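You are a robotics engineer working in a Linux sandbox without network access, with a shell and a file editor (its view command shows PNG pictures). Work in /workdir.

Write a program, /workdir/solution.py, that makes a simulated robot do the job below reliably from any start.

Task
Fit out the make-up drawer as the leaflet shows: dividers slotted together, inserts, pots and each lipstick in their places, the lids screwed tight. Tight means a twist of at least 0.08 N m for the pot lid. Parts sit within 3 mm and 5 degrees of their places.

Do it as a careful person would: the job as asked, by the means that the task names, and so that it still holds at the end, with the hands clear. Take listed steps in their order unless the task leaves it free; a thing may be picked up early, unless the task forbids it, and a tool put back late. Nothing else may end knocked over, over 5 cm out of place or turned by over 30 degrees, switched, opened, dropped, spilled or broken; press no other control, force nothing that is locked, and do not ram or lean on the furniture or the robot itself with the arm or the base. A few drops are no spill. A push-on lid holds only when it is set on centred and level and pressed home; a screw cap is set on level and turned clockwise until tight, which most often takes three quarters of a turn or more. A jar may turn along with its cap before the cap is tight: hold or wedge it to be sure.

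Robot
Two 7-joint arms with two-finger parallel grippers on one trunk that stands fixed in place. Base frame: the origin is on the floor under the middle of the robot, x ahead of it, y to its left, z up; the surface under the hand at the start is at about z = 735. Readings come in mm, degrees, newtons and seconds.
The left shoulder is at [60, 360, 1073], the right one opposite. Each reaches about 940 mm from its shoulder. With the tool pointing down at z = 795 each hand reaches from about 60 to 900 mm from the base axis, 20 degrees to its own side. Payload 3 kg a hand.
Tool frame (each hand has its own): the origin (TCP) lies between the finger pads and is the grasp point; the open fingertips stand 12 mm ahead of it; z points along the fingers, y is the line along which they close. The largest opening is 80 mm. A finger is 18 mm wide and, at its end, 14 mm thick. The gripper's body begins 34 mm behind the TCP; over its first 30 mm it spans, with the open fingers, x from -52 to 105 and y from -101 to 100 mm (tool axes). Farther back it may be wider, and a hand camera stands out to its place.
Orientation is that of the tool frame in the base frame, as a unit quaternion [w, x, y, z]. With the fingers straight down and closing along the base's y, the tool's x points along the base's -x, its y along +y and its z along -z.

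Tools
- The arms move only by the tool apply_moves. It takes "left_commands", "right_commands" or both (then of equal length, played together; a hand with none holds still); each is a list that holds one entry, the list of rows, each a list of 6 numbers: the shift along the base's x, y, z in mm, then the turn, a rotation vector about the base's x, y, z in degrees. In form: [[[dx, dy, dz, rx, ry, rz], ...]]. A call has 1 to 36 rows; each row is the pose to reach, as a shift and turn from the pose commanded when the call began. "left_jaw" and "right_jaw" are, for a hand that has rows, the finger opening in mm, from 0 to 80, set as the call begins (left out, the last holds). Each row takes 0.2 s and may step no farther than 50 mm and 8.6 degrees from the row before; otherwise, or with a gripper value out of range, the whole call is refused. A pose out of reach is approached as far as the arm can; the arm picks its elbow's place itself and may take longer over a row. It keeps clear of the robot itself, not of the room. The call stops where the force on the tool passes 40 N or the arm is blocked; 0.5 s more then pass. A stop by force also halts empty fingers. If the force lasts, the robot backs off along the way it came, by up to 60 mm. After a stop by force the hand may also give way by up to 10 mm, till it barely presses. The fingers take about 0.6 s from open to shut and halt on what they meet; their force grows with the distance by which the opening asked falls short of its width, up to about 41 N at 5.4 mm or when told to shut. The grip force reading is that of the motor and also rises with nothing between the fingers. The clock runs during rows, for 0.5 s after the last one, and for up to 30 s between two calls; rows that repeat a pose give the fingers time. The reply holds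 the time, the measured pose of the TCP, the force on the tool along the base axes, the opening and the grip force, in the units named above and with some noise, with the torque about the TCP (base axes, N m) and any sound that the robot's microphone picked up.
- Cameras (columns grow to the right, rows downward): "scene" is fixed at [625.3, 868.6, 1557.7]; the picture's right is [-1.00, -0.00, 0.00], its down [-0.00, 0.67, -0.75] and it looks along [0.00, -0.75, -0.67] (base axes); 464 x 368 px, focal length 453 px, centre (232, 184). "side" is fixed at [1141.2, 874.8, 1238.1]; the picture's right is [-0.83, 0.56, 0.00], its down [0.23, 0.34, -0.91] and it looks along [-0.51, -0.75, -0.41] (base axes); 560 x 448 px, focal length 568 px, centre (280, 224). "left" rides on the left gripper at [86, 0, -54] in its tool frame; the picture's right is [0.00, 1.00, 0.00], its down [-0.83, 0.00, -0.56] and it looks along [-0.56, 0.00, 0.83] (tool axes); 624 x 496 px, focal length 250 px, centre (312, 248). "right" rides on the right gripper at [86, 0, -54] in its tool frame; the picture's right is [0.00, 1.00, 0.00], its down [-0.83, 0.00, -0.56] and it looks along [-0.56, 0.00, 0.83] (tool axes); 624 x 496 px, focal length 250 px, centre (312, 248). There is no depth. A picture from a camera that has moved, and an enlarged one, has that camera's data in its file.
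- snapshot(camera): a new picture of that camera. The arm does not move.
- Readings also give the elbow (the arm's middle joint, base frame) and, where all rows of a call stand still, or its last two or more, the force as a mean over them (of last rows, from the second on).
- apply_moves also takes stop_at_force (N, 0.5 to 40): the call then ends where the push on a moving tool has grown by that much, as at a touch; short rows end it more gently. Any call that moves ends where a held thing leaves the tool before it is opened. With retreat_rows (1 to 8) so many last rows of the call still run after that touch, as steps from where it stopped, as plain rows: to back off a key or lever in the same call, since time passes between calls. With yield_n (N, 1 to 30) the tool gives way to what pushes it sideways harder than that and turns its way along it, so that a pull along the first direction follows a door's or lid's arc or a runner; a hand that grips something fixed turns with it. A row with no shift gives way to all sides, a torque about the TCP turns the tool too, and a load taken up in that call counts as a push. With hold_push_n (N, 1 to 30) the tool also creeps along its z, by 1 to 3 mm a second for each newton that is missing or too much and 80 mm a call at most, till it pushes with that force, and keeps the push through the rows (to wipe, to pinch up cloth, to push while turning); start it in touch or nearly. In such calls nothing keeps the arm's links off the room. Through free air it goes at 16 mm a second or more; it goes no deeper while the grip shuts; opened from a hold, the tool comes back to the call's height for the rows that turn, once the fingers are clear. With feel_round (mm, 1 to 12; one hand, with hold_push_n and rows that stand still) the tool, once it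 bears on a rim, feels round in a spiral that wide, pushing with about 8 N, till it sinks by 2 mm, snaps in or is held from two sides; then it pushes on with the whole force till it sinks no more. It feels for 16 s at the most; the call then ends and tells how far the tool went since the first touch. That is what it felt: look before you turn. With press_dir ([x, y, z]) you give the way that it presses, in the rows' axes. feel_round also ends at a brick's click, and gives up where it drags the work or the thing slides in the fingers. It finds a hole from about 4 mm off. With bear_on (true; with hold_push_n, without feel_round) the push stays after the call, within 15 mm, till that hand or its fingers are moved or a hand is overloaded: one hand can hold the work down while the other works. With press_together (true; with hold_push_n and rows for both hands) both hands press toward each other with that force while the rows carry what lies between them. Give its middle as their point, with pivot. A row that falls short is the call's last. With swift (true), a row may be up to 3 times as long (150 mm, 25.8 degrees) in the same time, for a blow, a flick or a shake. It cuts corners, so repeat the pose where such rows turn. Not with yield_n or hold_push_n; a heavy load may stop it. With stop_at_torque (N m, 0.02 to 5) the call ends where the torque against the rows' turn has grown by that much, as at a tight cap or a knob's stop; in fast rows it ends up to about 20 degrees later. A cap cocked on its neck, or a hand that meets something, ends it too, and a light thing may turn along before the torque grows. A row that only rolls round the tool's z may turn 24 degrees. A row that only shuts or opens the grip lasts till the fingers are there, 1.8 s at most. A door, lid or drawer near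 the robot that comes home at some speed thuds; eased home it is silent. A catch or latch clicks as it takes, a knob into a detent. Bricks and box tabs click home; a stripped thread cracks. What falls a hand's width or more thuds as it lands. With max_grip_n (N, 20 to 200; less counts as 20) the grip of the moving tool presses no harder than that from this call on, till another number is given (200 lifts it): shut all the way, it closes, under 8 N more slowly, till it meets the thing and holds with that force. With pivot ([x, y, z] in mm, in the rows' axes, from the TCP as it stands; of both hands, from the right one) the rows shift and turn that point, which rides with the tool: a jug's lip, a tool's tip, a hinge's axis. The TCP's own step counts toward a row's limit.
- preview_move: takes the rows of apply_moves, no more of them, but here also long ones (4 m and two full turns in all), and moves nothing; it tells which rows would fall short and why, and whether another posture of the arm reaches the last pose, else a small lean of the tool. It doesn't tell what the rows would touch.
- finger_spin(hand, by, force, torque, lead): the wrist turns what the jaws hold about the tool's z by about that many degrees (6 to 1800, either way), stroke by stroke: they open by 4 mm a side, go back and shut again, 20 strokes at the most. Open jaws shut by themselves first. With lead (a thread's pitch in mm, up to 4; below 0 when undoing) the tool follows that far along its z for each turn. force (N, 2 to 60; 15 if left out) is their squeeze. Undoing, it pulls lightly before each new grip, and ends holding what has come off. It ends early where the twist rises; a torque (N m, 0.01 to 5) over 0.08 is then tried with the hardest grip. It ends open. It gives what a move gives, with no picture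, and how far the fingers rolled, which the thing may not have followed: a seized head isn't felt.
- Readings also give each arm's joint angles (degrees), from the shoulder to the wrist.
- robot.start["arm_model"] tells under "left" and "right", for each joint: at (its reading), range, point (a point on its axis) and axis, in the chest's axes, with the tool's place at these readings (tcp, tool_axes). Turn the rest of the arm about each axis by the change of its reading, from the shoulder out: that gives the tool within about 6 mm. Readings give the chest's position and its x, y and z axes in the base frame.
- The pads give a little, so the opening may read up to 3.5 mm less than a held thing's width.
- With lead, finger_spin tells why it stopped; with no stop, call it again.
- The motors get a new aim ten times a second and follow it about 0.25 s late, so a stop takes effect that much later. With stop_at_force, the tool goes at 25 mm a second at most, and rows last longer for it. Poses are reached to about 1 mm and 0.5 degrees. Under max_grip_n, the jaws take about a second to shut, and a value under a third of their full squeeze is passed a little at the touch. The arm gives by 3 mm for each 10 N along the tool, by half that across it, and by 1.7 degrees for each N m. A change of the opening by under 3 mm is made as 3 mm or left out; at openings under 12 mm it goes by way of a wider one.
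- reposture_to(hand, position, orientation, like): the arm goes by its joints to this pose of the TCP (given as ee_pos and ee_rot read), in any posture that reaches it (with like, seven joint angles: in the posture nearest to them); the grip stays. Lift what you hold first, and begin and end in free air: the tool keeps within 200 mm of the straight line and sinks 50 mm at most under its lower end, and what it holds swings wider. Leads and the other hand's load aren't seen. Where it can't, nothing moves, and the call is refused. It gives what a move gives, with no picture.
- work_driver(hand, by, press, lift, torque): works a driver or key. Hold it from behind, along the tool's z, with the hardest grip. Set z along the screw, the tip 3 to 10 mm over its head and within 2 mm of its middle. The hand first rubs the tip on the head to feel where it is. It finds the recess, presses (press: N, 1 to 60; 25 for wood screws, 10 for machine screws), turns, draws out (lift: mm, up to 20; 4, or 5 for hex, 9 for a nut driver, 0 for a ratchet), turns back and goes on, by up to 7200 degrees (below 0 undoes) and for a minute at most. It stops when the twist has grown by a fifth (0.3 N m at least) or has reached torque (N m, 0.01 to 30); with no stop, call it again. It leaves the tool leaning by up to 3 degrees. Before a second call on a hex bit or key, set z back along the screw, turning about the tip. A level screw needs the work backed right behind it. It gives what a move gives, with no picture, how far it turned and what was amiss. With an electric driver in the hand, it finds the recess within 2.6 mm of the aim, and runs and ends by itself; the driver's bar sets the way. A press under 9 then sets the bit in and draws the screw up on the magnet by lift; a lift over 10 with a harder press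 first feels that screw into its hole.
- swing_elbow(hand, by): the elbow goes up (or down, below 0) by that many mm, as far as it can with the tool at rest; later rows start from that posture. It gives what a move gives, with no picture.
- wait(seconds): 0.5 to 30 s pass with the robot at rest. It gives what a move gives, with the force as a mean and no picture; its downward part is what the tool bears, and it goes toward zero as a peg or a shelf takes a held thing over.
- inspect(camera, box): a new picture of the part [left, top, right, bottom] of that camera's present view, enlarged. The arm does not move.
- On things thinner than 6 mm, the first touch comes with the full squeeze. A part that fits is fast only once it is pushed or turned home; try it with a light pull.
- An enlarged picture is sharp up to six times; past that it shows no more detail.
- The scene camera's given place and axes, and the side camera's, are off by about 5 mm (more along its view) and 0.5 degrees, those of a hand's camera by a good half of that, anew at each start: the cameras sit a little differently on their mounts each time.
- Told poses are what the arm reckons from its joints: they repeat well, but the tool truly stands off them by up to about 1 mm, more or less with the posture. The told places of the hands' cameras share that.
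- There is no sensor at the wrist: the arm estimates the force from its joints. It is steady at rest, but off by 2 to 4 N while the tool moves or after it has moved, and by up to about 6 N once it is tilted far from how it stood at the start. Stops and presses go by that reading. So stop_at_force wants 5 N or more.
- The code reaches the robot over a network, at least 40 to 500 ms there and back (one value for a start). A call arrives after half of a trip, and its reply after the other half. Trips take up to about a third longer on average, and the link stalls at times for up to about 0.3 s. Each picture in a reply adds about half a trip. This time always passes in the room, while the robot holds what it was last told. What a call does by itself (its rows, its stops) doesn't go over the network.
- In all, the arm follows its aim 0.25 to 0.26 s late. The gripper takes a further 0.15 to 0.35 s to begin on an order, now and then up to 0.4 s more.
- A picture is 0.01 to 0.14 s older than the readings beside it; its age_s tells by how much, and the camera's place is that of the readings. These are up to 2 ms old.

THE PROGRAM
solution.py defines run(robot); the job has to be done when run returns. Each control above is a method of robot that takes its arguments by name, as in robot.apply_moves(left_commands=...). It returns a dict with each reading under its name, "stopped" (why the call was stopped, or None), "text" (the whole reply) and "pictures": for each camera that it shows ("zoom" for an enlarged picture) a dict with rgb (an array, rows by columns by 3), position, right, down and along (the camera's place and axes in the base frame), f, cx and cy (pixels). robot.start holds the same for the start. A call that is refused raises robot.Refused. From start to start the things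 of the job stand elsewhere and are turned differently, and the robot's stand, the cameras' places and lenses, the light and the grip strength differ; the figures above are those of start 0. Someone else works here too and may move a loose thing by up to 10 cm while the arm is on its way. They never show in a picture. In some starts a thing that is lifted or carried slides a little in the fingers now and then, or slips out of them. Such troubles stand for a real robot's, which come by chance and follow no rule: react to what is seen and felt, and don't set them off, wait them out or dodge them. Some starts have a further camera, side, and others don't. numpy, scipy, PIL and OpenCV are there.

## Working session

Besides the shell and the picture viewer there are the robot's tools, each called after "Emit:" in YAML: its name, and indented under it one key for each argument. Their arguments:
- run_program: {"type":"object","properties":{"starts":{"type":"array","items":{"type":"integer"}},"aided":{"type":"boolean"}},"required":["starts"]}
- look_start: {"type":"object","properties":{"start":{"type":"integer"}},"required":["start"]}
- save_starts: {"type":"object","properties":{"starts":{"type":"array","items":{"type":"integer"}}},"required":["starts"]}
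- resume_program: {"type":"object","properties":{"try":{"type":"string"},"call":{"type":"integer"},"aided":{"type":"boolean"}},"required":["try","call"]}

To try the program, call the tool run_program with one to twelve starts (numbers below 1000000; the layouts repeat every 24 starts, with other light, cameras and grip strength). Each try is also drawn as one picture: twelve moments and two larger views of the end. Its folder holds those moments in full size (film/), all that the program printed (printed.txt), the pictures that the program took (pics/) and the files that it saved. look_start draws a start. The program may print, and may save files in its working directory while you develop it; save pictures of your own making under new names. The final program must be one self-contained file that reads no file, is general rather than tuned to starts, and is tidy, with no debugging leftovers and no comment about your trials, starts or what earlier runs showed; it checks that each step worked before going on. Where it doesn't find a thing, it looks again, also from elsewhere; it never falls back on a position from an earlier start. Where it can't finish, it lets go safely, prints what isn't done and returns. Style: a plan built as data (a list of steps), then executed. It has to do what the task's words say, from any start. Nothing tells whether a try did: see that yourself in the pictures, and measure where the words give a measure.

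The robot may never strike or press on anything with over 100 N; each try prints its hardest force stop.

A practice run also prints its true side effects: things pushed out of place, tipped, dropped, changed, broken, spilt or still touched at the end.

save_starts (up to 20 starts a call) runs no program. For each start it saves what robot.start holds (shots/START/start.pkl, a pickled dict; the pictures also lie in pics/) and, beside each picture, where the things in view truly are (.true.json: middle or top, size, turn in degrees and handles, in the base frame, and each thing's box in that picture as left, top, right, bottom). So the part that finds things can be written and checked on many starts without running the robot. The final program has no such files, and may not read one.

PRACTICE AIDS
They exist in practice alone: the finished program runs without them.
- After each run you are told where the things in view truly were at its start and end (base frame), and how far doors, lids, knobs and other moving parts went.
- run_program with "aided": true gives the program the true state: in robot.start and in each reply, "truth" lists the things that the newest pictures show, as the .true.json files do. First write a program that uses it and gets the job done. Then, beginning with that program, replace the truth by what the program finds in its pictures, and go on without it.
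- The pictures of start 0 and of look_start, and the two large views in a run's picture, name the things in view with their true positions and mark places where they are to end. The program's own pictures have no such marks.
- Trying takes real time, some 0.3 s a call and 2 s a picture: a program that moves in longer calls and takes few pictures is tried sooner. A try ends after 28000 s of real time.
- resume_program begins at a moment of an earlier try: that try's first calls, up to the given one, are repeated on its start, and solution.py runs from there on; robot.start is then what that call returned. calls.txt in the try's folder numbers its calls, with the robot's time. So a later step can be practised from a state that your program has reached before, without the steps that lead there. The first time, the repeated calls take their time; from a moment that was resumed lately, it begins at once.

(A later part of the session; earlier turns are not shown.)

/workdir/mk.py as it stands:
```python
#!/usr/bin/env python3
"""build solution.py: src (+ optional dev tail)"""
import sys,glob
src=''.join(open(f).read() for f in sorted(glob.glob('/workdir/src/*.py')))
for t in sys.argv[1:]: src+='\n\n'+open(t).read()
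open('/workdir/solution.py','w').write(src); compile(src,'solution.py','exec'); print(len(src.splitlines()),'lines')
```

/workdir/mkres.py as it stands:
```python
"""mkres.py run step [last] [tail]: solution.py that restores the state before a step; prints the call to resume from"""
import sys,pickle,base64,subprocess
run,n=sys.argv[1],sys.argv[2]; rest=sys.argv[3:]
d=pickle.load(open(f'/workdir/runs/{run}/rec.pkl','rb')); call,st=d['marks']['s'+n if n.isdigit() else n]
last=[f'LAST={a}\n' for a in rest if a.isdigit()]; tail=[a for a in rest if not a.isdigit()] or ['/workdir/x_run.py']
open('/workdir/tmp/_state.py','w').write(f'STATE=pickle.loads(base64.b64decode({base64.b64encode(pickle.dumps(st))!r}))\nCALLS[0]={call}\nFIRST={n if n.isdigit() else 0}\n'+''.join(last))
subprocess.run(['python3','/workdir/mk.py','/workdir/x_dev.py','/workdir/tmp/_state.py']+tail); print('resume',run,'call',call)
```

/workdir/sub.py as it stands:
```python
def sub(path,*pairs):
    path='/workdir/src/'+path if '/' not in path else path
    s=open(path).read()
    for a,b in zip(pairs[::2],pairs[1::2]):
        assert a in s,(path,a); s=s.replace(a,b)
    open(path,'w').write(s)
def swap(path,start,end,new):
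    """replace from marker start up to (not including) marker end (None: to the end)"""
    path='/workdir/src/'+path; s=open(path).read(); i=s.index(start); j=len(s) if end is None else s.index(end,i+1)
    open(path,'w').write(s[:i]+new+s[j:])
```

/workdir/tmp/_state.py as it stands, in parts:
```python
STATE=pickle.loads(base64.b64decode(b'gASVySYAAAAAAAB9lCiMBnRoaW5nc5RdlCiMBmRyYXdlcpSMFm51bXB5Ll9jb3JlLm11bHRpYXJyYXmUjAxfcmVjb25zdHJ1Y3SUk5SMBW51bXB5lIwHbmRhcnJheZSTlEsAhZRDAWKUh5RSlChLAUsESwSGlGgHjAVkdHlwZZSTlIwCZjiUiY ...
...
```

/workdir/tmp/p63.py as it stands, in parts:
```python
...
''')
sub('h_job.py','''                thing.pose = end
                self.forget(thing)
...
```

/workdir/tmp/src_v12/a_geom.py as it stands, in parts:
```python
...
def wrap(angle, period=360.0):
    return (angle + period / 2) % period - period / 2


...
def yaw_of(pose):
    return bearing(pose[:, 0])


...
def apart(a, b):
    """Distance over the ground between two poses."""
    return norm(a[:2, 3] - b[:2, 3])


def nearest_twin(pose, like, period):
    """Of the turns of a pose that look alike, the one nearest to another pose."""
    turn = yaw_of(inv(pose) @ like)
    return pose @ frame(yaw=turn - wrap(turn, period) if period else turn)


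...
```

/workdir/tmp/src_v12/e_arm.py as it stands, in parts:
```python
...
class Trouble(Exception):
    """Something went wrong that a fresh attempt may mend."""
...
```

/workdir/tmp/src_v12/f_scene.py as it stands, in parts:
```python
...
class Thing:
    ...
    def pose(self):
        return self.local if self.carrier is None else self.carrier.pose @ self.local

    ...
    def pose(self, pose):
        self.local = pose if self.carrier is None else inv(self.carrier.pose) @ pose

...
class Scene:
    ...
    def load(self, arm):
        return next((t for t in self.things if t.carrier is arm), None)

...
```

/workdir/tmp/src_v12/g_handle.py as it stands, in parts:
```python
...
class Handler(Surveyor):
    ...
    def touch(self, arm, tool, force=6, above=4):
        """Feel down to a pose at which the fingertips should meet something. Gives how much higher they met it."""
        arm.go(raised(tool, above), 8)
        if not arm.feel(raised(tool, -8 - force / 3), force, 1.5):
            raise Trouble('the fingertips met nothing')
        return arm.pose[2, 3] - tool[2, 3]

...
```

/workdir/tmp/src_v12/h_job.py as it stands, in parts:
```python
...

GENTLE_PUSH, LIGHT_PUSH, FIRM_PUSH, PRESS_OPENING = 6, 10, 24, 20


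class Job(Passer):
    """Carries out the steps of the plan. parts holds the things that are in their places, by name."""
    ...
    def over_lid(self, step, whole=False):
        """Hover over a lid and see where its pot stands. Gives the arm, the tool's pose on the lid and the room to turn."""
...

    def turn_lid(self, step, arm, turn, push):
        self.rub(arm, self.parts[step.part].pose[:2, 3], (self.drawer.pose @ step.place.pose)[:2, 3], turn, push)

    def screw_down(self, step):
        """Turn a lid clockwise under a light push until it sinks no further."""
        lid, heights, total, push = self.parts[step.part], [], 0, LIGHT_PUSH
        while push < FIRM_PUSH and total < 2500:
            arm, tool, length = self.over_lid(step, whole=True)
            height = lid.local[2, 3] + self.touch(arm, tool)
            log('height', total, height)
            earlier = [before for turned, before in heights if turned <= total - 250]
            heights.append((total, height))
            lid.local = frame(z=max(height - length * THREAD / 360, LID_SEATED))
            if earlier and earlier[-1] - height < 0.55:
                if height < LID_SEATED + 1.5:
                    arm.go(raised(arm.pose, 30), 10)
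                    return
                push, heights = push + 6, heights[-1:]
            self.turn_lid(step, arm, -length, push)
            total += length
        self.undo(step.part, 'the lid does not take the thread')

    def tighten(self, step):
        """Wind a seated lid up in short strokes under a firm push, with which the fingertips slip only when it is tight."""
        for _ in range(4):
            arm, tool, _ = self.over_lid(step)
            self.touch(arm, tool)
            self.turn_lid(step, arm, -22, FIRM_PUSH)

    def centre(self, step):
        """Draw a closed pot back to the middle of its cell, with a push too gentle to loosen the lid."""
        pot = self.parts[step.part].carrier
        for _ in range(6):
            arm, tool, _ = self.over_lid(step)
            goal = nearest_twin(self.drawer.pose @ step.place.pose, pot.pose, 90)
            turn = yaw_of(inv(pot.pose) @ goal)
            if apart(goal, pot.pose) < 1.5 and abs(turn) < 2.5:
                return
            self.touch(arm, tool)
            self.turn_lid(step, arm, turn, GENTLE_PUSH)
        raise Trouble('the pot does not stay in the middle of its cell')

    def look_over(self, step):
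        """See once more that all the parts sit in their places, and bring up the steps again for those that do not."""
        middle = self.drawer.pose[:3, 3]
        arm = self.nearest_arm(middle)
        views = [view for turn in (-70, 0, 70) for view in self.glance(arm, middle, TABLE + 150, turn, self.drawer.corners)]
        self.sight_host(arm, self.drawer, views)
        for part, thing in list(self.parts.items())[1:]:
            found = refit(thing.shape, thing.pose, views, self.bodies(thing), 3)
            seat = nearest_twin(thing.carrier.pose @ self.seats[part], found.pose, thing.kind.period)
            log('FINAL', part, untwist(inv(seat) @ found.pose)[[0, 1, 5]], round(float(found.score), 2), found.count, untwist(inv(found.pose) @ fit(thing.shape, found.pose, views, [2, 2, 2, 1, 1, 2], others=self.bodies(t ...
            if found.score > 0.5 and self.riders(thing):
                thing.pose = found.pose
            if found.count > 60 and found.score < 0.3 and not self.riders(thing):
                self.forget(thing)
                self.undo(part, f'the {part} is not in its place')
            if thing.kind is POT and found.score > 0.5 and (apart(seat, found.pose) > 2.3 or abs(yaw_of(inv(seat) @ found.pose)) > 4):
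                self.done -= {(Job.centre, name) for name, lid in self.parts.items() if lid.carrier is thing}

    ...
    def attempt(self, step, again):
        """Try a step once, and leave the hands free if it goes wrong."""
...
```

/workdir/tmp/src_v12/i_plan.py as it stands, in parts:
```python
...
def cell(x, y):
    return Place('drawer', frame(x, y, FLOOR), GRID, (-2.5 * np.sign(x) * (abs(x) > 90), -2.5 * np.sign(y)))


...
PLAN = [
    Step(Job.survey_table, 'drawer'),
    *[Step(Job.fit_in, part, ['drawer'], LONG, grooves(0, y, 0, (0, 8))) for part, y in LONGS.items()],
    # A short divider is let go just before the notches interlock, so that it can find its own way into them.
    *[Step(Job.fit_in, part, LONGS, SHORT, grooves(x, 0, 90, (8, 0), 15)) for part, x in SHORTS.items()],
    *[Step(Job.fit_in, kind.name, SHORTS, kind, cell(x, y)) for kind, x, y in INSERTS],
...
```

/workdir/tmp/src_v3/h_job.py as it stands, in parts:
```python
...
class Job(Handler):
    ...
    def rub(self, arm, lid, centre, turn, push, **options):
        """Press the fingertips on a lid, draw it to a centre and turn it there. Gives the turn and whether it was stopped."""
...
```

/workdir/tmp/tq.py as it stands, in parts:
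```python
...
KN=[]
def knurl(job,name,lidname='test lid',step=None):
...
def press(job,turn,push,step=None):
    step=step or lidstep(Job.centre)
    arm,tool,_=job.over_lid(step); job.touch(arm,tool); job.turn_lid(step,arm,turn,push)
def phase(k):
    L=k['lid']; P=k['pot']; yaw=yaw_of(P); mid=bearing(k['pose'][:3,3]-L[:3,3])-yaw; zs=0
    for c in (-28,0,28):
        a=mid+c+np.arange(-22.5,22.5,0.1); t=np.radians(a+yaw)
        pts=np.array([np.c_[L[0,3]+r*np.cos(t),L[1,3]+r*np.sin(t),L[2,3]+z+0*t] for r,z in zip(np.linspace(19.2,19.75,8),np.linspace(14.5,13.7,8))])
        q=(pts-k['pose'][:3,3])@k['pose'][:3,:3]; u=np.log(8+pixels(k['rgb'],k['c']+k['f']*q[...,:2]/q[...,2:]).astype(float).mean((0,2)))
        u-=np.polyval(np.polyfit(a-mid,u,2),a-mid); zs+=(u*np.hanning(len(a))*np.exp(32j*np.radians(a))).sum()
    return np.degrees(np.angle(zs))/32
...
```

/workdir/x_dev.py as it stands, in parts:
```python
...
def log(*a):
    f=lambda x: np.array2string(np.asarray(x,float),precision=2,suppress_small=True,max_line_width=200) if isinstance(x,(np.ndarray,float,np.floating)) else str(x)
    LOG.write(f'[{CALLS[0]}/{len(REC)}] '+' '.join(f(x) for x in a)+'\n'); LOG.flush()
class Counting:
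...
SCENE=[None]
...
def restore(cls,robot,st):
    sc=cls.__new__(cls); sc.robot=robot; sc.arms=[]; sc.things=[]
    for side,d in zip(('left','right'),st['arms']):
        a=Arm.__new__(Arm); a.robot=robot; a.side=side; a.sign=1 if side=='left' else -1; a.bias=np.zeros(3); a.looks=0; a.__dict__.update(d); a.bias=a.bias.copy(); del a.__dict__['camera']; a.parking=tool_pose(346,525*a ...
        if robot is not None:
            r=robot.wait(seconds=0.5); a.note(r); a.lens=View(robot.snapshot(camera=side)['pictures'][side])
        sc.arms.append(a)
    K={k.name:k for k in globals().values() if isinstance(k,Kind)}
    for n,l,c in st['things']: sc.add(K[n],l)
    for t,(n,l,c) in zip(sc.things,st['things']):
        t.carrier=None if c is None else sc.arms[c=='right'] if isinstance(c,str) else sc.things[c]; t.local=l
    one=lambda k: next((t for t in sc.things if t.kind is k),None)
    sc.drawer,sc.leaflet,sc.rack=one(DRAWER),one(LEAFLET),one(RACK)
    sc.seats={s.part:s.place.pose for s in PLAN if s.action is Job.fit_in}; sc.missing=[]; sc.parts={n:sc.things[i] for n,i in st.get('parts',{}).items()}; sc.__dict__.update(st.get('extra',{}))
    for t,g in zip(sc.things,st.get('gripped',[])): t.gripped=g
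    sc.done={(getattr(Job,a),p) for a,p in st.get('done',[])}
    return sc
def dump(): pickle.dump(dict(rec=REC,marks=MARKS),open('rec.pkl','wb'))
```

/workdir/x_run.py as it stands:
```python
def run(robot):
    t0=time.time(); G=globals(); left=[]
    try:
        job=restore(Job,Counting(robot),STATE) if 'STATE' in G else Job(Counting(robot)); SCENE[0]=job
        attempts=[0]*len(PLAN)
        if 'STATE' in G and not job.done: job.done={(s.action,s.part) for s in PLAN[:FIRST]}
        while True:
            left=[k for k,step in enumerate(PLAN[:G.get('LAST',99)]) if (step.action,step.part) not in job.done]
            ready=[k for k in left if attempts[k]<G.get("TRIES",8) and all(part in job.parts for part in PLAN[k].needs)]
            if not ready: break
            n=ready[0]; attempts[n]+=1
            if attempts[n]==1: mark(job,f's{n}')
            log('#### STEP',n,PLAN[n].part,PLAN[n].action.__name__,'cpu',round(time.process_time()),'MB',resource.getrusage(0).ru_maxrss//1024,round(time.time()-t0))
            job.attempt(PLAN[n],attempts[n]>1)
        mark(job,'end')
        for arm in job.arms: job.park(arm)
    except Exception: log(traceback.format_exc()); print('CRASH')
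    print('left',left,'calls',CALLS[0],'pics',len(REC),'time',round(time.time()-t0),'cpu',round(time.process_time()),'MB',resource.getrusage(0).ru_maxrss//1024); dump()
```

```bash
cd /workdir; grep -E "PHASE|built|turned|lifted|TEXT|sound|Trace|Error|TROUBLE" runs/071_start54/log.txt | cut -d' ' -f2- | cut -c1-150
```

```text
PHASE back left lid as left pot [0.42 0.24] -3.28 phase 2.22
PHASE back left lid TIGHT pot [-0.64 -1.  ] -3.6 phase 2.42
PHASE back left lid back pot [-0.74  0.47] 3.89 phase 2.28
   built [ 0.3  0.  -0.2] [-5.3 -2.4 19.8]
   turned [ 1.9  0.4 -0.2] want [ 0.09 -0.9 ] -5. [-0.7  1.6 19.1]
   lifted [-1.2 -1.1 20.3]
PHASE back left lid firm hold pot [0.24 0.87] -0.81 phase 2.02
PHASE back left lid back pot [-0.12  0.99] 3.97 phase 2.39
   built [0.8 0.1 0.1] [-9.  -1.7 20.3]
   turned [ 2.  -0.3  0.1] want [-0.38 -0.24] -5.8 [-2.1 -0.5 19.3]
   lifted [-0.7 -0.8 21.7]
PHASE back left lid firm plain pot [0.31 1.87] -0.65 phase 2.13
PHASE back left lid back pot [-0.22  1.36] 2.63 phase 2.56
   built [ 0.4  0.  -0.2] [-6.6 -2.3 20. ]
   turned [0.9 0.2 0.1] want [-0.75 -0.36] -4.33 [-0.3 -0.1 20.6]
   lifted [-0.4  0.3 21.1]
PHASE back left lid firm free pot [-0.82  2.34] -0.59 phase 2.26
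PHASE back right lid as left pot [0.83 0.72] -1.52 phase -4.73
PHASE back right lid TIGHT pot [-0.48  0.85] -3.93 phase -4.69
PHASE back right lid back pot [0.19 1.4 ] 1.73 phase -4.62
   built [ 0.   0.1 -0.1] [-6.2 -1.4 19.7]
   turned [1.  0.  0.3] want [-1.16 -0.1 ] -3.18 [-2.8  1.6 20.4]
   lifted [-2.1 -0.6 21.3]
PHASE back right lid firm hold pot [0.4  1.27] -0.75 phase -4.64
PHASE back right lid back pot [-0.35  1.06] 3.34 phase -4.59
   built [ 0.6  0.  -0.2] [-5.9  1.  20.1]
   turned [ 1.4 -0.6 -0.2] want [-0.82 -0.47] -5.23 [-0.2  0.5 18. ]
   lifted [-1.7 -0.5 21.8]
PHASE back right lid firm plain pot [0.68 1.24] -1.5 phase -4.66
PHASE back right lid back pot [0.31 1.46] 3.9 phase -4.38
   built [ 0.5  0.1 -0.2] [-9.3  0.5 19.8]
   turned [1.5 0.8 0. ] want [-1.29  0.08] -5.64 [-0.4  0.  17.7]
   lifted [-1.6  0.4 22.2]
PHASE back right lid firm free pot [0.32 1.31] -1.25 phase -4.73
PHASE front left lid as left pot [0.57 0.5 ] -0.95 phase -4.02
PHASE front left lid TIGHT pot [-0.14  0.95] -5.99 phase -4.6
PHASE front left lid back pot [1.33 1.18] -0.47 phase -4.34
PHASE front left lid back pot [-0.84  1.26] 4.25 phase -4.31
   built [ 0.5  0.1 -0.2] [-6.7 -0.8 22.4]
   turned [ 2.   0.  -0.3] want [-0.8  -0.96] -5.71 [-2.8  0.8 22.4]
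   lifted [-0.2 -1.2 22.2]
PHASE front left lid firm hold pot [-0.05  1.6 ] -1.71 phase -3.94
PHASE front left lid back pot [0.27 1.42] 4.28 phase -4.63
   built [ 0.2  0.1 -0.1] [-8.6 -1.8 20.9]
   turned [ 1.3  0.3 -0.1] want [-0.98  0.24] -6.12 [-2.  -1.9 19.8]
   lifted [-1.1  0.3 23.1]
PHASE front left lid firm plain pot [-0.48  2.21] -2.31 phase -4.02
PHASE front left lid back pot [-1.36  1.79] 3.05 phase -4.71
   built [ 0.4  0.1 -0.1] [-5.3 -1.6 19.4]
   turned [ 1.  -0.3 -0.1] want [-1.24 -1.77] -4.89 [-1.3  2.3 21.2]
   lifted [-1.6 -2.4 22.1]
PHASE front left lid firm free pot [0.05 1.21] -1.99 phase -4.01
PHASE front right lid as left pot [ 1.45 -0.21] -2.02 phase 3.16
PHASE front right lid TIGHT pot [0.09 0.04] -4.87 phase 2.97
PHASE front right lid back pot [1.82 0.52] 0.66 phase 2.94
PHASE front right lid back pot [0.86 0.75] 3.49 phase 2.68
   built [ 0.9 -0.1 -0.4] [-6.7  0.6 20.6]
   turned [ 1.5 -0.4 -0.2] want [-1.26  0.2 ] -5.23 [-0.2  0.7 18.4]
   lifted [-2.  -0.3 22.1]
PHASE front right lid firm hold pot [1.12 1.12] -1.81 phase 3.46
PHASE front right lid back pot [1.88 0.62] 1.3 phase 2.29
   built [0.9 0.1 0. ] [-4.9  0.3 20.8]
   turned [1.1 0.4 0. ] want [-1.32  1.13] -3.03 [ 0.9  0.7 18.5]
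   lifted [-2.1  0.8 22.8]
PHASE front right lid firm plain pot [1.38 0.65] -2.13 phase 2.92
PHASE front right lid back pot [1.78 0.95] 1.11 phase 2.78
   built [ 0.9  0.  -0.6] [-5.5 -0.3 18.7]
   turned [ 1.3  0.  -0.6] want [-1.56  1.13] -2.36 [-0.8 -0.2 15.4]
   lifted [-1.8  1.3 23.4]
PHASE front right lid firm free pot [1.07 0.97] -1.45 phase 4.06
```

```bash
cd /workdir && cat > tmp/defl.py <<'EOF'
import glob,re,pickle,numpy as np
rows=[]
for d in sorted(glob.glob('runs/062_*')+glob.glob('runs/059_*')+glob.glob('runs/056_*')):
    rec=pickle.load(open(d+'/rec.pkl','rb'))['rec']
    for l in open(d+'/log.txt'):
        m=re.match(r'\[(\d+)/(\d+)\] rub (\w+) (\S+) (\S+) (\S+) off \[(.*?)\] \[(.*?)\]',l)
        if not m: continue
        r=rec[int(m[2])-1]; T=r['tool']; sh=r['state']['arms'][m[3]=='right']['shoulder']
        u=T[:2,3]-sh[:2]; dist=np.linalg.norm(u); u/=dist; v=np.array([-u[1],u[0]])*(1 if m[3]=='left' else -1)
        off=np.array(m[7].split(),float); F=np.array(m[8].split(),float)
        rows.append((float(m[6]),float(m[4]),dist,off@u,off@v,F[:2]@u,F[:2]@v,m[3]=='left'))
R=np.array(rows)
for push in (6,10,24):
    for lo,hi in ((0,350),(350,450),(450,550),(550,650),(650,750),(750,999)):
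        for left in (1,0):
            s=R[(R[:,0]==push)&(R[:,2]>lo)&(R[:,2]<=hi)&(R[:,7]==left)]
            if len(s)>3: print(push,lo,'LR'[1-left],len(s),'off',s[:,3:5].mean(0).round(2),s[:,3:5].std(0).round(2),'F',s[:,5:7].mean(0).round(1))
EOF
python3 tmp/defl.py
```

```text
6 450 L 6 off [0.32 0.29] [0.46 0.39] F [-0.2  0.6]
6 450 R 4 off [-0.45  0.08] [0.6  0.52] F [-1.7  0.4]
6 550 L 25 off [0.38 0.2 ] [0.39 0.61] F [-0.4  0.3]
6 550 R 5 off [-0.06  0.01] [0.36 0.49] F [-0.9 -1.2]
6 650 L 55 off [0.28 0.23] [0.36 0.52] F [-0.4  0.5]
6 750 L 38 off [0.09 0.11] [0.36 0.75] F [-0.6 -0.1]
10 350 L 8 off [-0.01 -0.11] [0.59 0.47] F [-1.8  1.3]
10 350 R 4 off [ 0.07 -0.26] [0.55 0.53] F [-2.2  0.7]
10 450 L 16 off [-0.16 -0.  ] [0.75 0.51] F [-1.   0.6]
10 450 R 4 off [ 0.28 -0.34] [0.68 0.51] F [-1.3 -0.7]
10 550 L 69 off [ 0.33 -0.23] [0.57 0.68] F [-1.4 -0.1]
10 550 R 16 off [0.24 0.17] [0.59 1.03] F [-1.8  0.6]
10 650 L 152 off [ 0.49 -0.61] [0.71 0.7 ] F [-1.  -0.7]
10 650 R 8 off [0.29 0.32] [0.4  1.07] F [-1.3  0.3]
10 750 L 154 off [ 0.79 -0.4 ] [0.62 0.82] F [ 0.3 -0.6]
24 350 L 8 off [ 1.47 -0.27] [0.26 0.57] F [-3.3  0.6]
24 350 R 4 off [1.53 0.97] [0.53 0.86] F [-3.5  5. ]
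24 450 L 14 off [ 1.57 -1.31] [0.61 0.66] F [-4.2 -2.4]
24 450 R 4 off [2.06 1.41] [0.39 0.4 ] F [-2.5  4.5]
24 550 L 71 off [ 2.12 -1.17] [0.79 0.96] F [-3.6 -2.1]
24 550 R 16 off [2.84 1.05] [0.6  1.23] F [-1.6  2.4]
24 650 L 151 off [ 2.11 -1.67] [0.72 0.87] F [-3.9 -2.3]
24 650 R 8 off [2.69 1.22] [0.5  0.92] F [-0.6  1.7]
24 750 L 92 off [ 2.14 -1.02] [1.02 1.26] F [-2.3 -1.2]
```

```bash
cd /workdir && cat > tmp/p65.py <<'EOF'
from sub import *
swap('h_job.py','    def turn_lid(','    def screw_down','''    def turn_lid(self, step, arm, turn, push):
        """Turn a lid under the touching fingertips, holding its pot to the middle of the cell. The push drives the hand outward."""
        centre, seat = self.parts[step.part].pose[:2, 3], (self.drawer.pose @ step.place.pose)[:2, 3]
        outward = centre - arm.shoulder[:2]
        self.rub(arm, centre, seat - SAG * push * outward / norm(outward), turn, push)

''')
swap('h_job.py','    def tighten(','    def look_over','''    def tighten(self, step):
        """Wind a seated lid up in short strokes under a firm push, with which the fingertips slip only when it is tight."""
        for _ in range(3):
            arm, tool, _ = self.over_lid(step)
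            self.touch(arm, tool)
            self.turn_lid(step, arm, -22, FIRM_PUSH)

    def square_up(self, step):
        """Bring a closed pot, which the tightening has wedged askew, back to the middle of its cell.

        A gentle push turns it back a little too far, so that the last turn is a firm clockwise one.
        That the pot follows this turn against the friction of the floor shows that the lid is tight."""
        pot, tight, before = self.parts[step.part].carrier, False, -np.inf
        for _ in range(10):
            arm, tool, _ = self.over_lid(step)
            goal = nearest_twin(self.drawer.pose @ step.place.pose, pot.pose, 90)
            skew = yaw_of(inv(goal) @ pot.pose)
            tight = abs(skew) < 3 and (tight or skew < before - 1.2)
            if tight and apart(goal, pot.pose) < 1.6:
                return
            self.touch(arm, tool)
            if not tight and skew > 1:
                self.turn_lid(step, arm, -skew - 1.5, FIRM_PUSH)
                before = skew
            else:
                self.turn_lid(step, arm, 0 if tight else 9 - skew, GENTLE_PUSH)
                before = -np.inf
        self.done -= {(Job.screw_down, step.part), (Job.tighten, step.part)}
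        raise Trouble('the pot does not end up square in its cell with the lid tight')

''')
sub('h_job.py','(Job.centre, name)','(Job.square_up, name)',
 'GENTLE_PUSH, LIGHT_PUSH, FIRM_PUSH, PRESS_OPENING = 6, 10, 24, 20\n','GENTLE_PUSH, LIGHT_PUSH, FIRM_PUSH, PRESS_OPENING = 6, 10, 24, 20\nSAG = 0.06  # mm per newton\n')
sub('i_plan.py','Job.centre','Job.square_up')
sub('/workdir/x_dev.py','getattr(Job,a),p','getattr(Job,a.replace("centre","square_up")),p')
sub('/workdir/tmp/tq.py','Job.centre','Job.square_up')
EOF
PYTHONPATH=. python3 tmp/p65.py
cat > tmp/tq5.py <<'EOF'
def state(job,step,name):
    knurl(job,name,lidname=step.part); k=KN[-1]; off=inv(job.drawer.pose@step.place.pose)@k['pot']; skew=wrap(yaw_of(off),90)
    log('PHASE',step.part,name,'pot',off[:2,3],skew,'phase',phase(k)); return skew
def run(robot):
    try:
        job=restore(Job,Counting(robot),STATE); SCENE[0]=job
        for step in [s for s in PLAN if s.action is Job.square_up]:
            for _ in range(2):
                press(job,-22,24,step); state(job,step,'TIGHT')
                job.attempt(step,False); state(job,step,'END')
    except Exception: log(traceback.format_exc()); print('CRASH')
    dump()
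EOF
python3 mkres.py 062_start54 33 tmp/tq.py tmp/tq5.py
```

```text
2482 lines
resume 062_start54 call 1074
```

Emit:
resume_program:
  try: "062_start54"
  call: 1074

```text
start 54: the program ran to its end; ended at 2628 s after 450 calls; force stops 0; side effects: none; picture: runs/072_start54/film.png
truly, at the start (base frame, mm): make-up drawer middle [623.0, 460.0, 769.0], turned -84.0 degrees; long divider middle [613.0, 801.0, 759.0], turned -7.0 degrees; long divider middle [609.0, 766.0, 759.0], turned -7.0 degrees; short divider middle [605.0, 731.0, 759.0], turned -7.0 degrees; short divider middle [600.0, 696.0, 759.0], turned -7.0 degrees; short divider middle [596.0, 662.0, 759.0], turned -7.0 degrees; lipstick stand middle [690.0, 246.0, 755.0], turned -90.0 degrees; ring pad middle [615.0, 233.0, 755.0], turned -86.0 degrees; pin caddy middle [504.0, 232.0, 754.0], turned -82.0 degrees; red lipstick middle [401.0, 189.0, 760.0], turned 63.0 degrees; orange lipstick middle [445.0, 254.0, 760.0], turned -158.0 degrees; black lipstick middle [438.0, 158.0, 760.0], turned 79.0 degrees; blue lipstick middle [418.0, 384.0, 760.0], turned 73.0 degrees; square pot middle [377.0, 121.0, 753.0], turned 174.0 degrees; square pot middle [515.0, 141.0, 753.0], turned 70.0 degrees; square pot middle [766.0, 200.0, 753.0], turned -164.0 degrees
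truly, at the end (base frame, mm): make-up drawer middle [625.0, 464.0, 769.0], turned -85.0 degrees; long divider middle [678.0, 468.0, 755.0], turned -85.0 degrees; long divider middle [615.0, 463.0, 755.0], turned -85.0 degrees; short divider middle [652.0, 402.0, 755.0], turned 5.0 degrees; short divider middle [647.0, 466.0, 755.0], turned 5.0 degrees; short divider middle [641.0, 529.0, 755.0], turned 5.0 degrees; lipstick stand middle [707.0, 503.0, 761.0], turned -85.0 degrees; ring pad middle [650.0, 434.0, 761.0], turned -85.0 degrees; pin caddy middle [580.0, 491.0, 760.0], turned -84.0 degrees; red lipstick middle [692.0, 515.0, 772.0], turned 96.0 degrees; orange lipstick middle [694.0, 488.0, 772.0], turned -176.0 degrees; black lipstick middle [719.0, 517.0, 778.0], turned 94.0 degrees; blue lipstick middle [721.0, 491.0, 778.0], turned 95.0 degrees; square pot middle [590.0, 363.0, 759.0], turned -177.0 degrees; square pot middle [717.0, 376.0, 759.0], turned 94.0 degrees; square pot middle [573.0, 555.0, 759.0], turned -177.0 degrees
```

```bash
cd /workdir; cat > sq.sh <<'EOF'
#!/bin/bash
grep -E "PHASE|\] pot |rub|TEXT|sound|Trace|Error|TROUBLE|stopped" $1/log.txt | cut -d' ' -f2- | sed 's/\[ */[/' | tr -d '[]' | awk '$1=="pot"{printf "(%s %s %s) ",$2,$3,$7; next} $1=="rub"{printf "<p%s %.0f@%s> ",$3,$4,$5; next} {print "\n" substr($0,1,110)}' | grep -v '^$'
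EOF
chmod +x sq.sh; ./sq.sh runs/072_start54; python3 mkres.py 062_start55 33 tmp/tq.py tmp/tq5.py
```

```text
(0.25 -0.02 -1.75) <p0 -22@24> 
PHASE back left lid TIGHT pot -0.39 -0.66 -4.11 phase 2.19
(-0.94 -1.09 -3.8) <p0 13@6> (-0.33 0.34 3.37) <p0 -5@24> (1.17 -1.23 -0.02) <p0 0@6> (0.77 -0.22 -0.21) 
PHASE back left lid END pot 1.26 0.15 -1.56 phase 2.17
(1.03 -0.24 -0.16) <p0 -22@24> 
PHASE back left lid TIGHT pot 0.1  0.14 -5.43 phase 2.21
(-0.11 -0.43 -5.28) <p0 14@6> (-1.23 -0.08 -0.09) <p0 9@6> (0.35 -0.27 1.39) <p0 -3@24> (0.22 -1.46 -1.01) 
PHASE back left lid END pot 0.36 -0.81 -1.97 phase 2.08
(0.34 0.75 -1.51) <p0 -22@24> 
PHASE back right lid TIGHT pot -0.08  0.1  -5.31 phase -4.52
(-0.79 0.21 -5.55) <p0 15@6> (-1.38 1.03 0.95) <p0 8@6> (-0.26 1.22 4.15) <p0 -6@24> (0.29 -0.1 -1.23) 
PHASE back right lid END pot 0.69 -0.19 -1.1 phase -4.73
(0.18 -0.15 -1.28) <p0 -22@24> 
PHASE back right lid TIGHT pot -0.71 -0.36 -4.3 phase -4.56
(-1.31 -0.31 -4.58) <p0 14@6> (-1.27 0.44 0.97) <p0 8@6> (-0.51 0.38 5.62) <p0 -7@24> (-0.66 -0.64 -1.06) 
PHASE back right lid END pot -0.12 -0.81 -0.9 phase -4.65
(0.39 0.51 -0.92) <p0 -22@24> 
PHASE front left lid TIGHT pot -0.22  0.88 -6.38 phase -4.11
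(-0.12 0.33 -6.34) <p0 15@6> (1.77 0.57 -1.14) <p0 10@6> (-0.08 0.44 2.) <p0 -4@24> (-0.35 -0.32 -2.09) 
PHASE front left lid END pot -0.25  0.27 -2.56 phase -4.09
(-0.31 -0.33 -2.04) <p0 -22@24> 
PHASE front left lid TIGHT pot -0.27  0.81 -6.83 phase -3.54
(-0.37 0.22 -6.01) <p0 15@6> (-0.74 0.25 -1.09) <p0 10@6> (1.36 0.61 3.62) <p0 -5@24> (0.32 -0.63 -2.4) 
PHASE front left lid END pot 0.29 0.07 -2.68 phase -4.18
(0.75 0.27 -1.79) <p0 -22@24> 
PHASE front right lid TIGHT pot -0.24  0.29 -5.82 phase 2.64
(-0.76 0.37 -6.01) <p0 15@6> (0.74 -0.01 0.88) <p0 8@6> (0.9 0.01 2.14) <p0 -4@24> (0.01 -0.73 -1.99) 
PHASE front right lid END pot 0.68 -1.24 -1.84 phase 2.54
(-0.03 -0.81 -1.81) <p0 -22@24> 
PHASE front right lid TIGHT pot -0.01  0.54 -6.12 phase 2.34
(-0.94 0.92 -6.77) <p0 16@6> (0.91 0.27 1.28) <p0 -3@24> (0.41 -0.43 -1.86) 
PHASE front right lid END pot 1.26 -0.82 -1.78 phase 2.9
2482 lines
resume 062_start55 call 1204
```

```bash
cd /workdir
cat > mk.py <<'EOF'
#!/usr/bin/env python3
"""build solution.py: src + dev tails, or without tails the final program (log lines stripped)"""
import sys,glob
parts=[open(f).read().strip('\n') for f in sorted(glob.glob('/workdir/src/*.py'))]
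src='\n\n\n'.join(parts)+'\n'
if not sys.argv[1:]:
    src=''.join(l for l in src.splitlines(True) if not l.lstrip().startswith('log(') and not l.rstrip().endswith('# DEV'))
for t in sys.argv[1:]: src+='\n\n'+open(t).read()
open('/workdir/solution.py','w').write(src); compile(src,'solution.py','exec'); print(len(src.splitlines()),'lines')
EOF
python3 mk.py; awk 'length>120' solution.py | wc -l; awk 'length>130' solution.py | wc -l; python3 -m pyflakes --version; python3 -m pycodestyle --version; python3 -m black --version; python3 --version; for f in src/*.py; do grep -nv '^\s*log(' $f | awk -v f=$(basename $f .py) '{n=index($0,":"); if(length($0)-n>120) print f":"$0}'; done
```

```text
2324 lines
74
22
Python 3.13.15
a_geom:121:        other.planes, other.corners = np.c_[normals, self.planes[:, 3] + normals @ pose[:3, 3]], apply(pose, self.corners)
b_shapes:4:    inner, outer, panel = rectangle(-126, 126, -94, 94), rectangle(-138, 138, -106, 106), rectangle(-148, 148, -120, -106)
b_shapes:23:    corners, solids = [(-half, 1.2), (half, 1.2), (1.2 - half, 0), (half - 1.2, 0)], [Solid(rectangle(-half, half, -2, 2), 0, 13.5)]
b_shapes:111:    profile = [*np.linspace((76, -59), (94, -48), 4), *np.linspace((98, -53), (110, -69), 4), *lattice((-28, -40, -52), [-44.5])]
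b_shapes:131:        paper, drawings = lattice((-200, -190, -76, -60, 60, 76, 190, 200), [0.577 * z]), lattice((-136, 0, 136), (-8, 8))
b_shapes:154:# hold: the width and height of the part to grip from above, how deep to grip it, at which headings, how far off its middle.
b_shapes:179:RED, ORANGE, BLACK, BLUE = (Kind(f'{colour} lipstick', lipstick_shape(), 90, lipstick_marks(colour), Hold(16, 50, (19, 13), SQUARE),
c_vision:56:        seen = ((uv > border) & (uv < np.array(self.rgb.shape[1::-1]) - 1 - border)).all(-1) & (self.local(points)[:, 2] > 14)
c_vision:130:            index = np.clip(np.rint(moves @ slopes.T.astype(np.float32)).astype(np.int32) + probe.half + 1, 0, g.shape[1] - 1)
c_vision:166:            step = np.linalg.solve((slopes.T * weight) @ slopes + np.diag(prior), slopes.T @ (weight * misses) - prior * moved)
c_vision:181:            offsets = np.arange(-probe.half - 1, probe.half + 2) * (probe.step / np.hypot(0.5 * probe.scale, 1))[:, None]
d_detect:38:            fits += [fit(DRAWER.shape, guess @ frame(yaw=turn), [view], [10, 10, 5, 0, 0, 5], spans=[36, 36, 0, 0, 0, 6],
d_detect:70:    layers = {(colour, z): colour_map(views, colour, grid + [0, 0, z], others) for colour, z in {m[:2] for m in kind.marks}}
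d_detect:96:    views = sorted((v for v in views if v.shows(corners, others).mean() > 0.2), key=lambda v: norm(v.eye - corners.mean(0)))[:5]
d_locate:6:    """What a view tells of a body that is not among the known ones: the odds that each pixel shows each of its coats."""
d_locate:20:            on_bodies = np.array(ndimage.mean(like, labels, np.unique(labels)))[np.searchsorted(np.unique(labels), labels)]
d_locate:27:        u, v = ((q[..., k] * self.view.focal / np.maximum(q[..., 2], 1) + self.view.centre[k] + 0.5) / 4 for k in (0, 1))
d_locate:62:    return fit(shape.plain, pose, views, [3, 3, 0, 0, 0, 5], [span, span, 0, 0, 0, turn], frame(*apply(pose, shape.middle)), others)
d_locate:75:        found = max((fit(shape, start @ inv(middle), views, [3, 3, 3, 6, 6, 6], spans, start, others) for start in starts), key=merit_of)
d_locate:89:        lines = [(0, edge, -inward * up)] + [(2 * np.sign(side), edge + inward * depth, abs(side)) for depth in (3, 7, 11)]
d_locate:107:        self.skin, self.coated = skin - kind.shape.middle, [(coat.low <= skin[:, 2]) & (skin[:, 2] < coat.high) for coat in kind.coats]
d_locate:132:            lean = Rotation.from_rotvec(random.normal(0, 0.35, (count, 3)) * [1, 1, 0] * (random.random((count, 1)) < 0.5))
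d_locate:133:            turns = (lean * Rotation.from_rotvec(random.random((count, 1)) * [0, 0, 2 * np.pi])).as_matrix() @ face[:3, :3]
d_locate:158:        starts = [pose @ middle @ flip @ frame(yaw=yaw) @ inv(middle) for pose in guesses for flip in FACES[:2] for yaw in yaws]
d_locate:160:        free = [fit(shape.plain, start, self.views, [3, 3, 3, 6, 6, 6], None, start @ middle, self.bodies, reaches=(4, 3, 2, 1.2, 0.8))
d_locate:169:            return found._replace(pose=max(flips, key=lambda pose: notch_evidence(self.kind, pose, self.views, self.bodies)))
e_arm:16:    Each move ends a little beside the place that was asked for. stray tells by how much, from the mean over the last moves.
e_arm:142:        poses = self.line(self.aim if start is None else start, target, max(step, norm(target[:3, 3] - self.pose[:3, 3]) / 30), 2.0)
f_scene:104:        """Rise, cross over at the lowest height that clears everything, even if a held divider should swing, and come down."""
f_scene:111:            skin = np.vstack([skin] + [apply(twist([0, 0, 0, 0, swing, 0]) @ held.local, held.shape.corners) for swing in (-35, 35)])
f_scene:202:        return scan(kind, views, self.drawer.pose[:3, 3], half, step, yaws, count, [t.outline for t in self.things], big)
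f_scene:218:        self.rack.pose = self.rack_home = self.fit_holder(self.rack, pose, views, [3, 3, 0, 0, 0, 2], [12, 12, 0, 0, 0, 4]).pose
f_scene:250:        starts = [levelled(host.pose, TABLE) @ frame(x, y, 0, yaw) for x, y in lattice(*[np.arange(-radius, radius + 1, 30)] * 2)
g_handle:5:# A place for a thing: its host (None: the table), its pose in the host, the height there of the first edge that it has to
g_handle:8:# A grip: the tool's pose and the side that it comes from, both in the thing's frame, the width and depth held, and its pitch.
g_handle:34:    """The grips on a block from its other sides. A plate can also be taken from above anywhere along it, or aslant by its edges."""
g_handle:43:            hold = Hold(size[k], size[2], (14, 8), (90 - 90 * k, 270 - 90 * k), np.linspace(-end, end, 2 * int(end / 24 + 0.9) + 1))
g_handle:127:                    offer(cost + way.arm.strain_below(leave) + abs(roll - way.arm.posture(leave)[2]) / 150, way._replace(goal=goal))
g_handle:153:        if gone := self.gone([t for t in self.loose() if t is not thing and apart(t.pose, thing.pose) < 160], [arm.look()]):
g_handle:161:            found = fit(thing.shape, thing.pose, views, [2, 0.3, 0, 0, 0, 0.2], [12, 0, 0, 0, 0, 0], others=self.bodies(thing))
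g_handle:229:        """Measure where the held thing sits in the hand: as it was gripped, unless a slide fits better by more than the doubt."""
g_handle:232:        sigma, spans = ([0, 0.7, 0.3, 0.2, 0.2, 0.5], None) if thing.kind in DIVIDERS else ([1, 0.7, 0.7, 0.5, 1, 2], [2, 1, 0, 0, 0, 0])
g_handle:234:        slides = [fit(thing.shape, pivot @ frame(z=-down) @ inv(pivot) @ start, views, np.maximum(sigma, [1, 0, 2.5, 0, 2.5, 0]),
g_handle:236:        best = max([firm] + slides, key=lambda f: contrast(thing.shape, f.pose, views, others) * (1 + doubt * (f is firm)))
g_handle:264:        arm.play(arm.line(arm.pose, raised(wide, 5), 3, 2)[-28:] + [raised(tool, dz) for dz in (4, 2.5, 1, 0)], stop_at_force=7)
g_handle:295:        """Turn the drawer about the far one of two grooves till the near one, which the camera sees best, fits exactly."""
g_handle:305:        """Lower a held divider onto an edge, where it turns level in the fingers: its tilt cannot be seen from the hand."""
g_pass:13:            if solid.depth(tool_at(np.eye(4), other, other_back), apply(tool_at(np.eye(4), grip, back), points)).max() > -4:
g_pass:27:        rolled = [(pose, dip[:, 1].sum()) for pose, dip in zip(rolled, dips) if abs(dip[:, 0]).max() < 0.8 and dip[:, 1].max() < 0.15]
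g_pass:34:                strain = sum(way.arm.strain(tool_at(pose, way.grip, back), 30) for way in ways for back in (0, STAND_OFF))
g_pass:38:            hands = [apply(tool_at(pose, way.grip, back), hand_points(80)) for way in ways for back in (0, 60, 120, STAND_OFF)]
g_pass:52:        """The easiest row of grips, in one hand after the other, that ends with a way to a place; None if there is none."""
g_pass:53:        tops, sides = top_grips(thing.shape, thing.kind.hold), side_grips(thing.shape, thing.kind.box, thing.kind.period)
g_pass:54:        nexts = {arm: [(6 + grip.cost, Way(arm, grip, grip.width + 12)) for grip in sides if grip.pitch == 0] for arm in self.arms}
g_pass:99:                swung = [giver.arm.pose @ twist([0, 0, 0, 0, swing, 0]) @ thing.local for swing in (0, -2.5, 2.5, -5, 5)]
g_pass:100:                found = max((fit(thing.shape, pose, views, [2, 2, 1, 1, 1, 1], [4, 4, 0, 0, 0, 0], pivot, others) for pose in swung),
h_job:34:        points = np.vstack([apply(pose @ t.local, t.shape.points) for t in riders] + [apply(pose, self.rack.shape.points)])
h_job:73:        """Places to set a thing aside: free slots for a divider, else spots among the other things with room for the fingers."""
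h_job:78:        return [Place(None, frame(x, y, TABLE, yaw), TABLE) for x, y, _ in points if gap(square(1, x, y), self.table) < -30
h_job:82:        """Set an upright thing down where another grip, or the other arm, can take it on to its place. Tells whether it did."""
h_job:84:        costs = [self.effort(thing, thing.pose, rest) + self.effort(thing, frame_of(rest.host) @ rest.pose, place) for rest in rests]
h_job:94:        """Pass a thing from hand to hand into a grip from above, and put it in its place or aside. Tells whether it did."""
h_job:114:        for shift in sorted(shifts, key=lambda shift: norm(shift) + gap(square(1, *(middle + shift)[:2]), self.table) / 4):
h_job:116:            if self.clearance(swept, thing) > room and any(self.first_grips(thing, end)) and (press := self.reach_down(tops, thing, shift)):
h_job:221:        for pitch, arm in itertools.product((0, 7, -7, 14, -14, 17, 20), sorted(self.arms, key=lambda arm: arm.pose[2, 3] > HIGH)):
h_job:224:            free = [arm.strain_below(tool) < np.inf and self.clearance(apply(tool, skin), lid, lid.carrier) > -0.5 for tool in tools]
h_job:236:        """Hover over a lid and see where its pot stands. Gives the arm, the tool's pose on the lid and the room to turn."""
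h_job:244:        found = fit(pot.shape.plus(lid.shape, lid.local), levelled(pot.pose, TABLE + FLOOR), views, [2, 2, 0.3, 0, 0, 3],
h_job:253:        """Turn a lid under the touching fingertips, holding its pot to the middle of the cell. The push drives the hand outward."""
h_job:278:        """Wind a seated lid up in short strokes under a firm push, with which the fingertips slip only when it is tight."""
h_job:311:        views = [view for turn in (-70, 0, 70) for view in self.glance(arm, middle, TABLE + 150, turn, self.drawer.corners)]
h_job:322:            if thing.kind is POT and found.score > 0.5 and (apart(seat, found.pose) > 2.3 or abs(yaw_of(inv(seat) @ found.pose)) > 4):
i_plan:36:        Step(Job.fit_in, f'{corner} lid', [f'{corner} pot'], LID, Place(f'{corner} pot', frame(z=LID_RESTING), POT_HEIGHT)),
i_plan:37:        *[Step(action, f'{corner} lid', [f'{corner} lid'], LID, cell(*xy)) for action in (Job.screw_down, Job.tighten, Job.square_up)])],
python3.13: No module named pyflakes
python3.13: No module named pycodestyle
python3.13: No module named black
```

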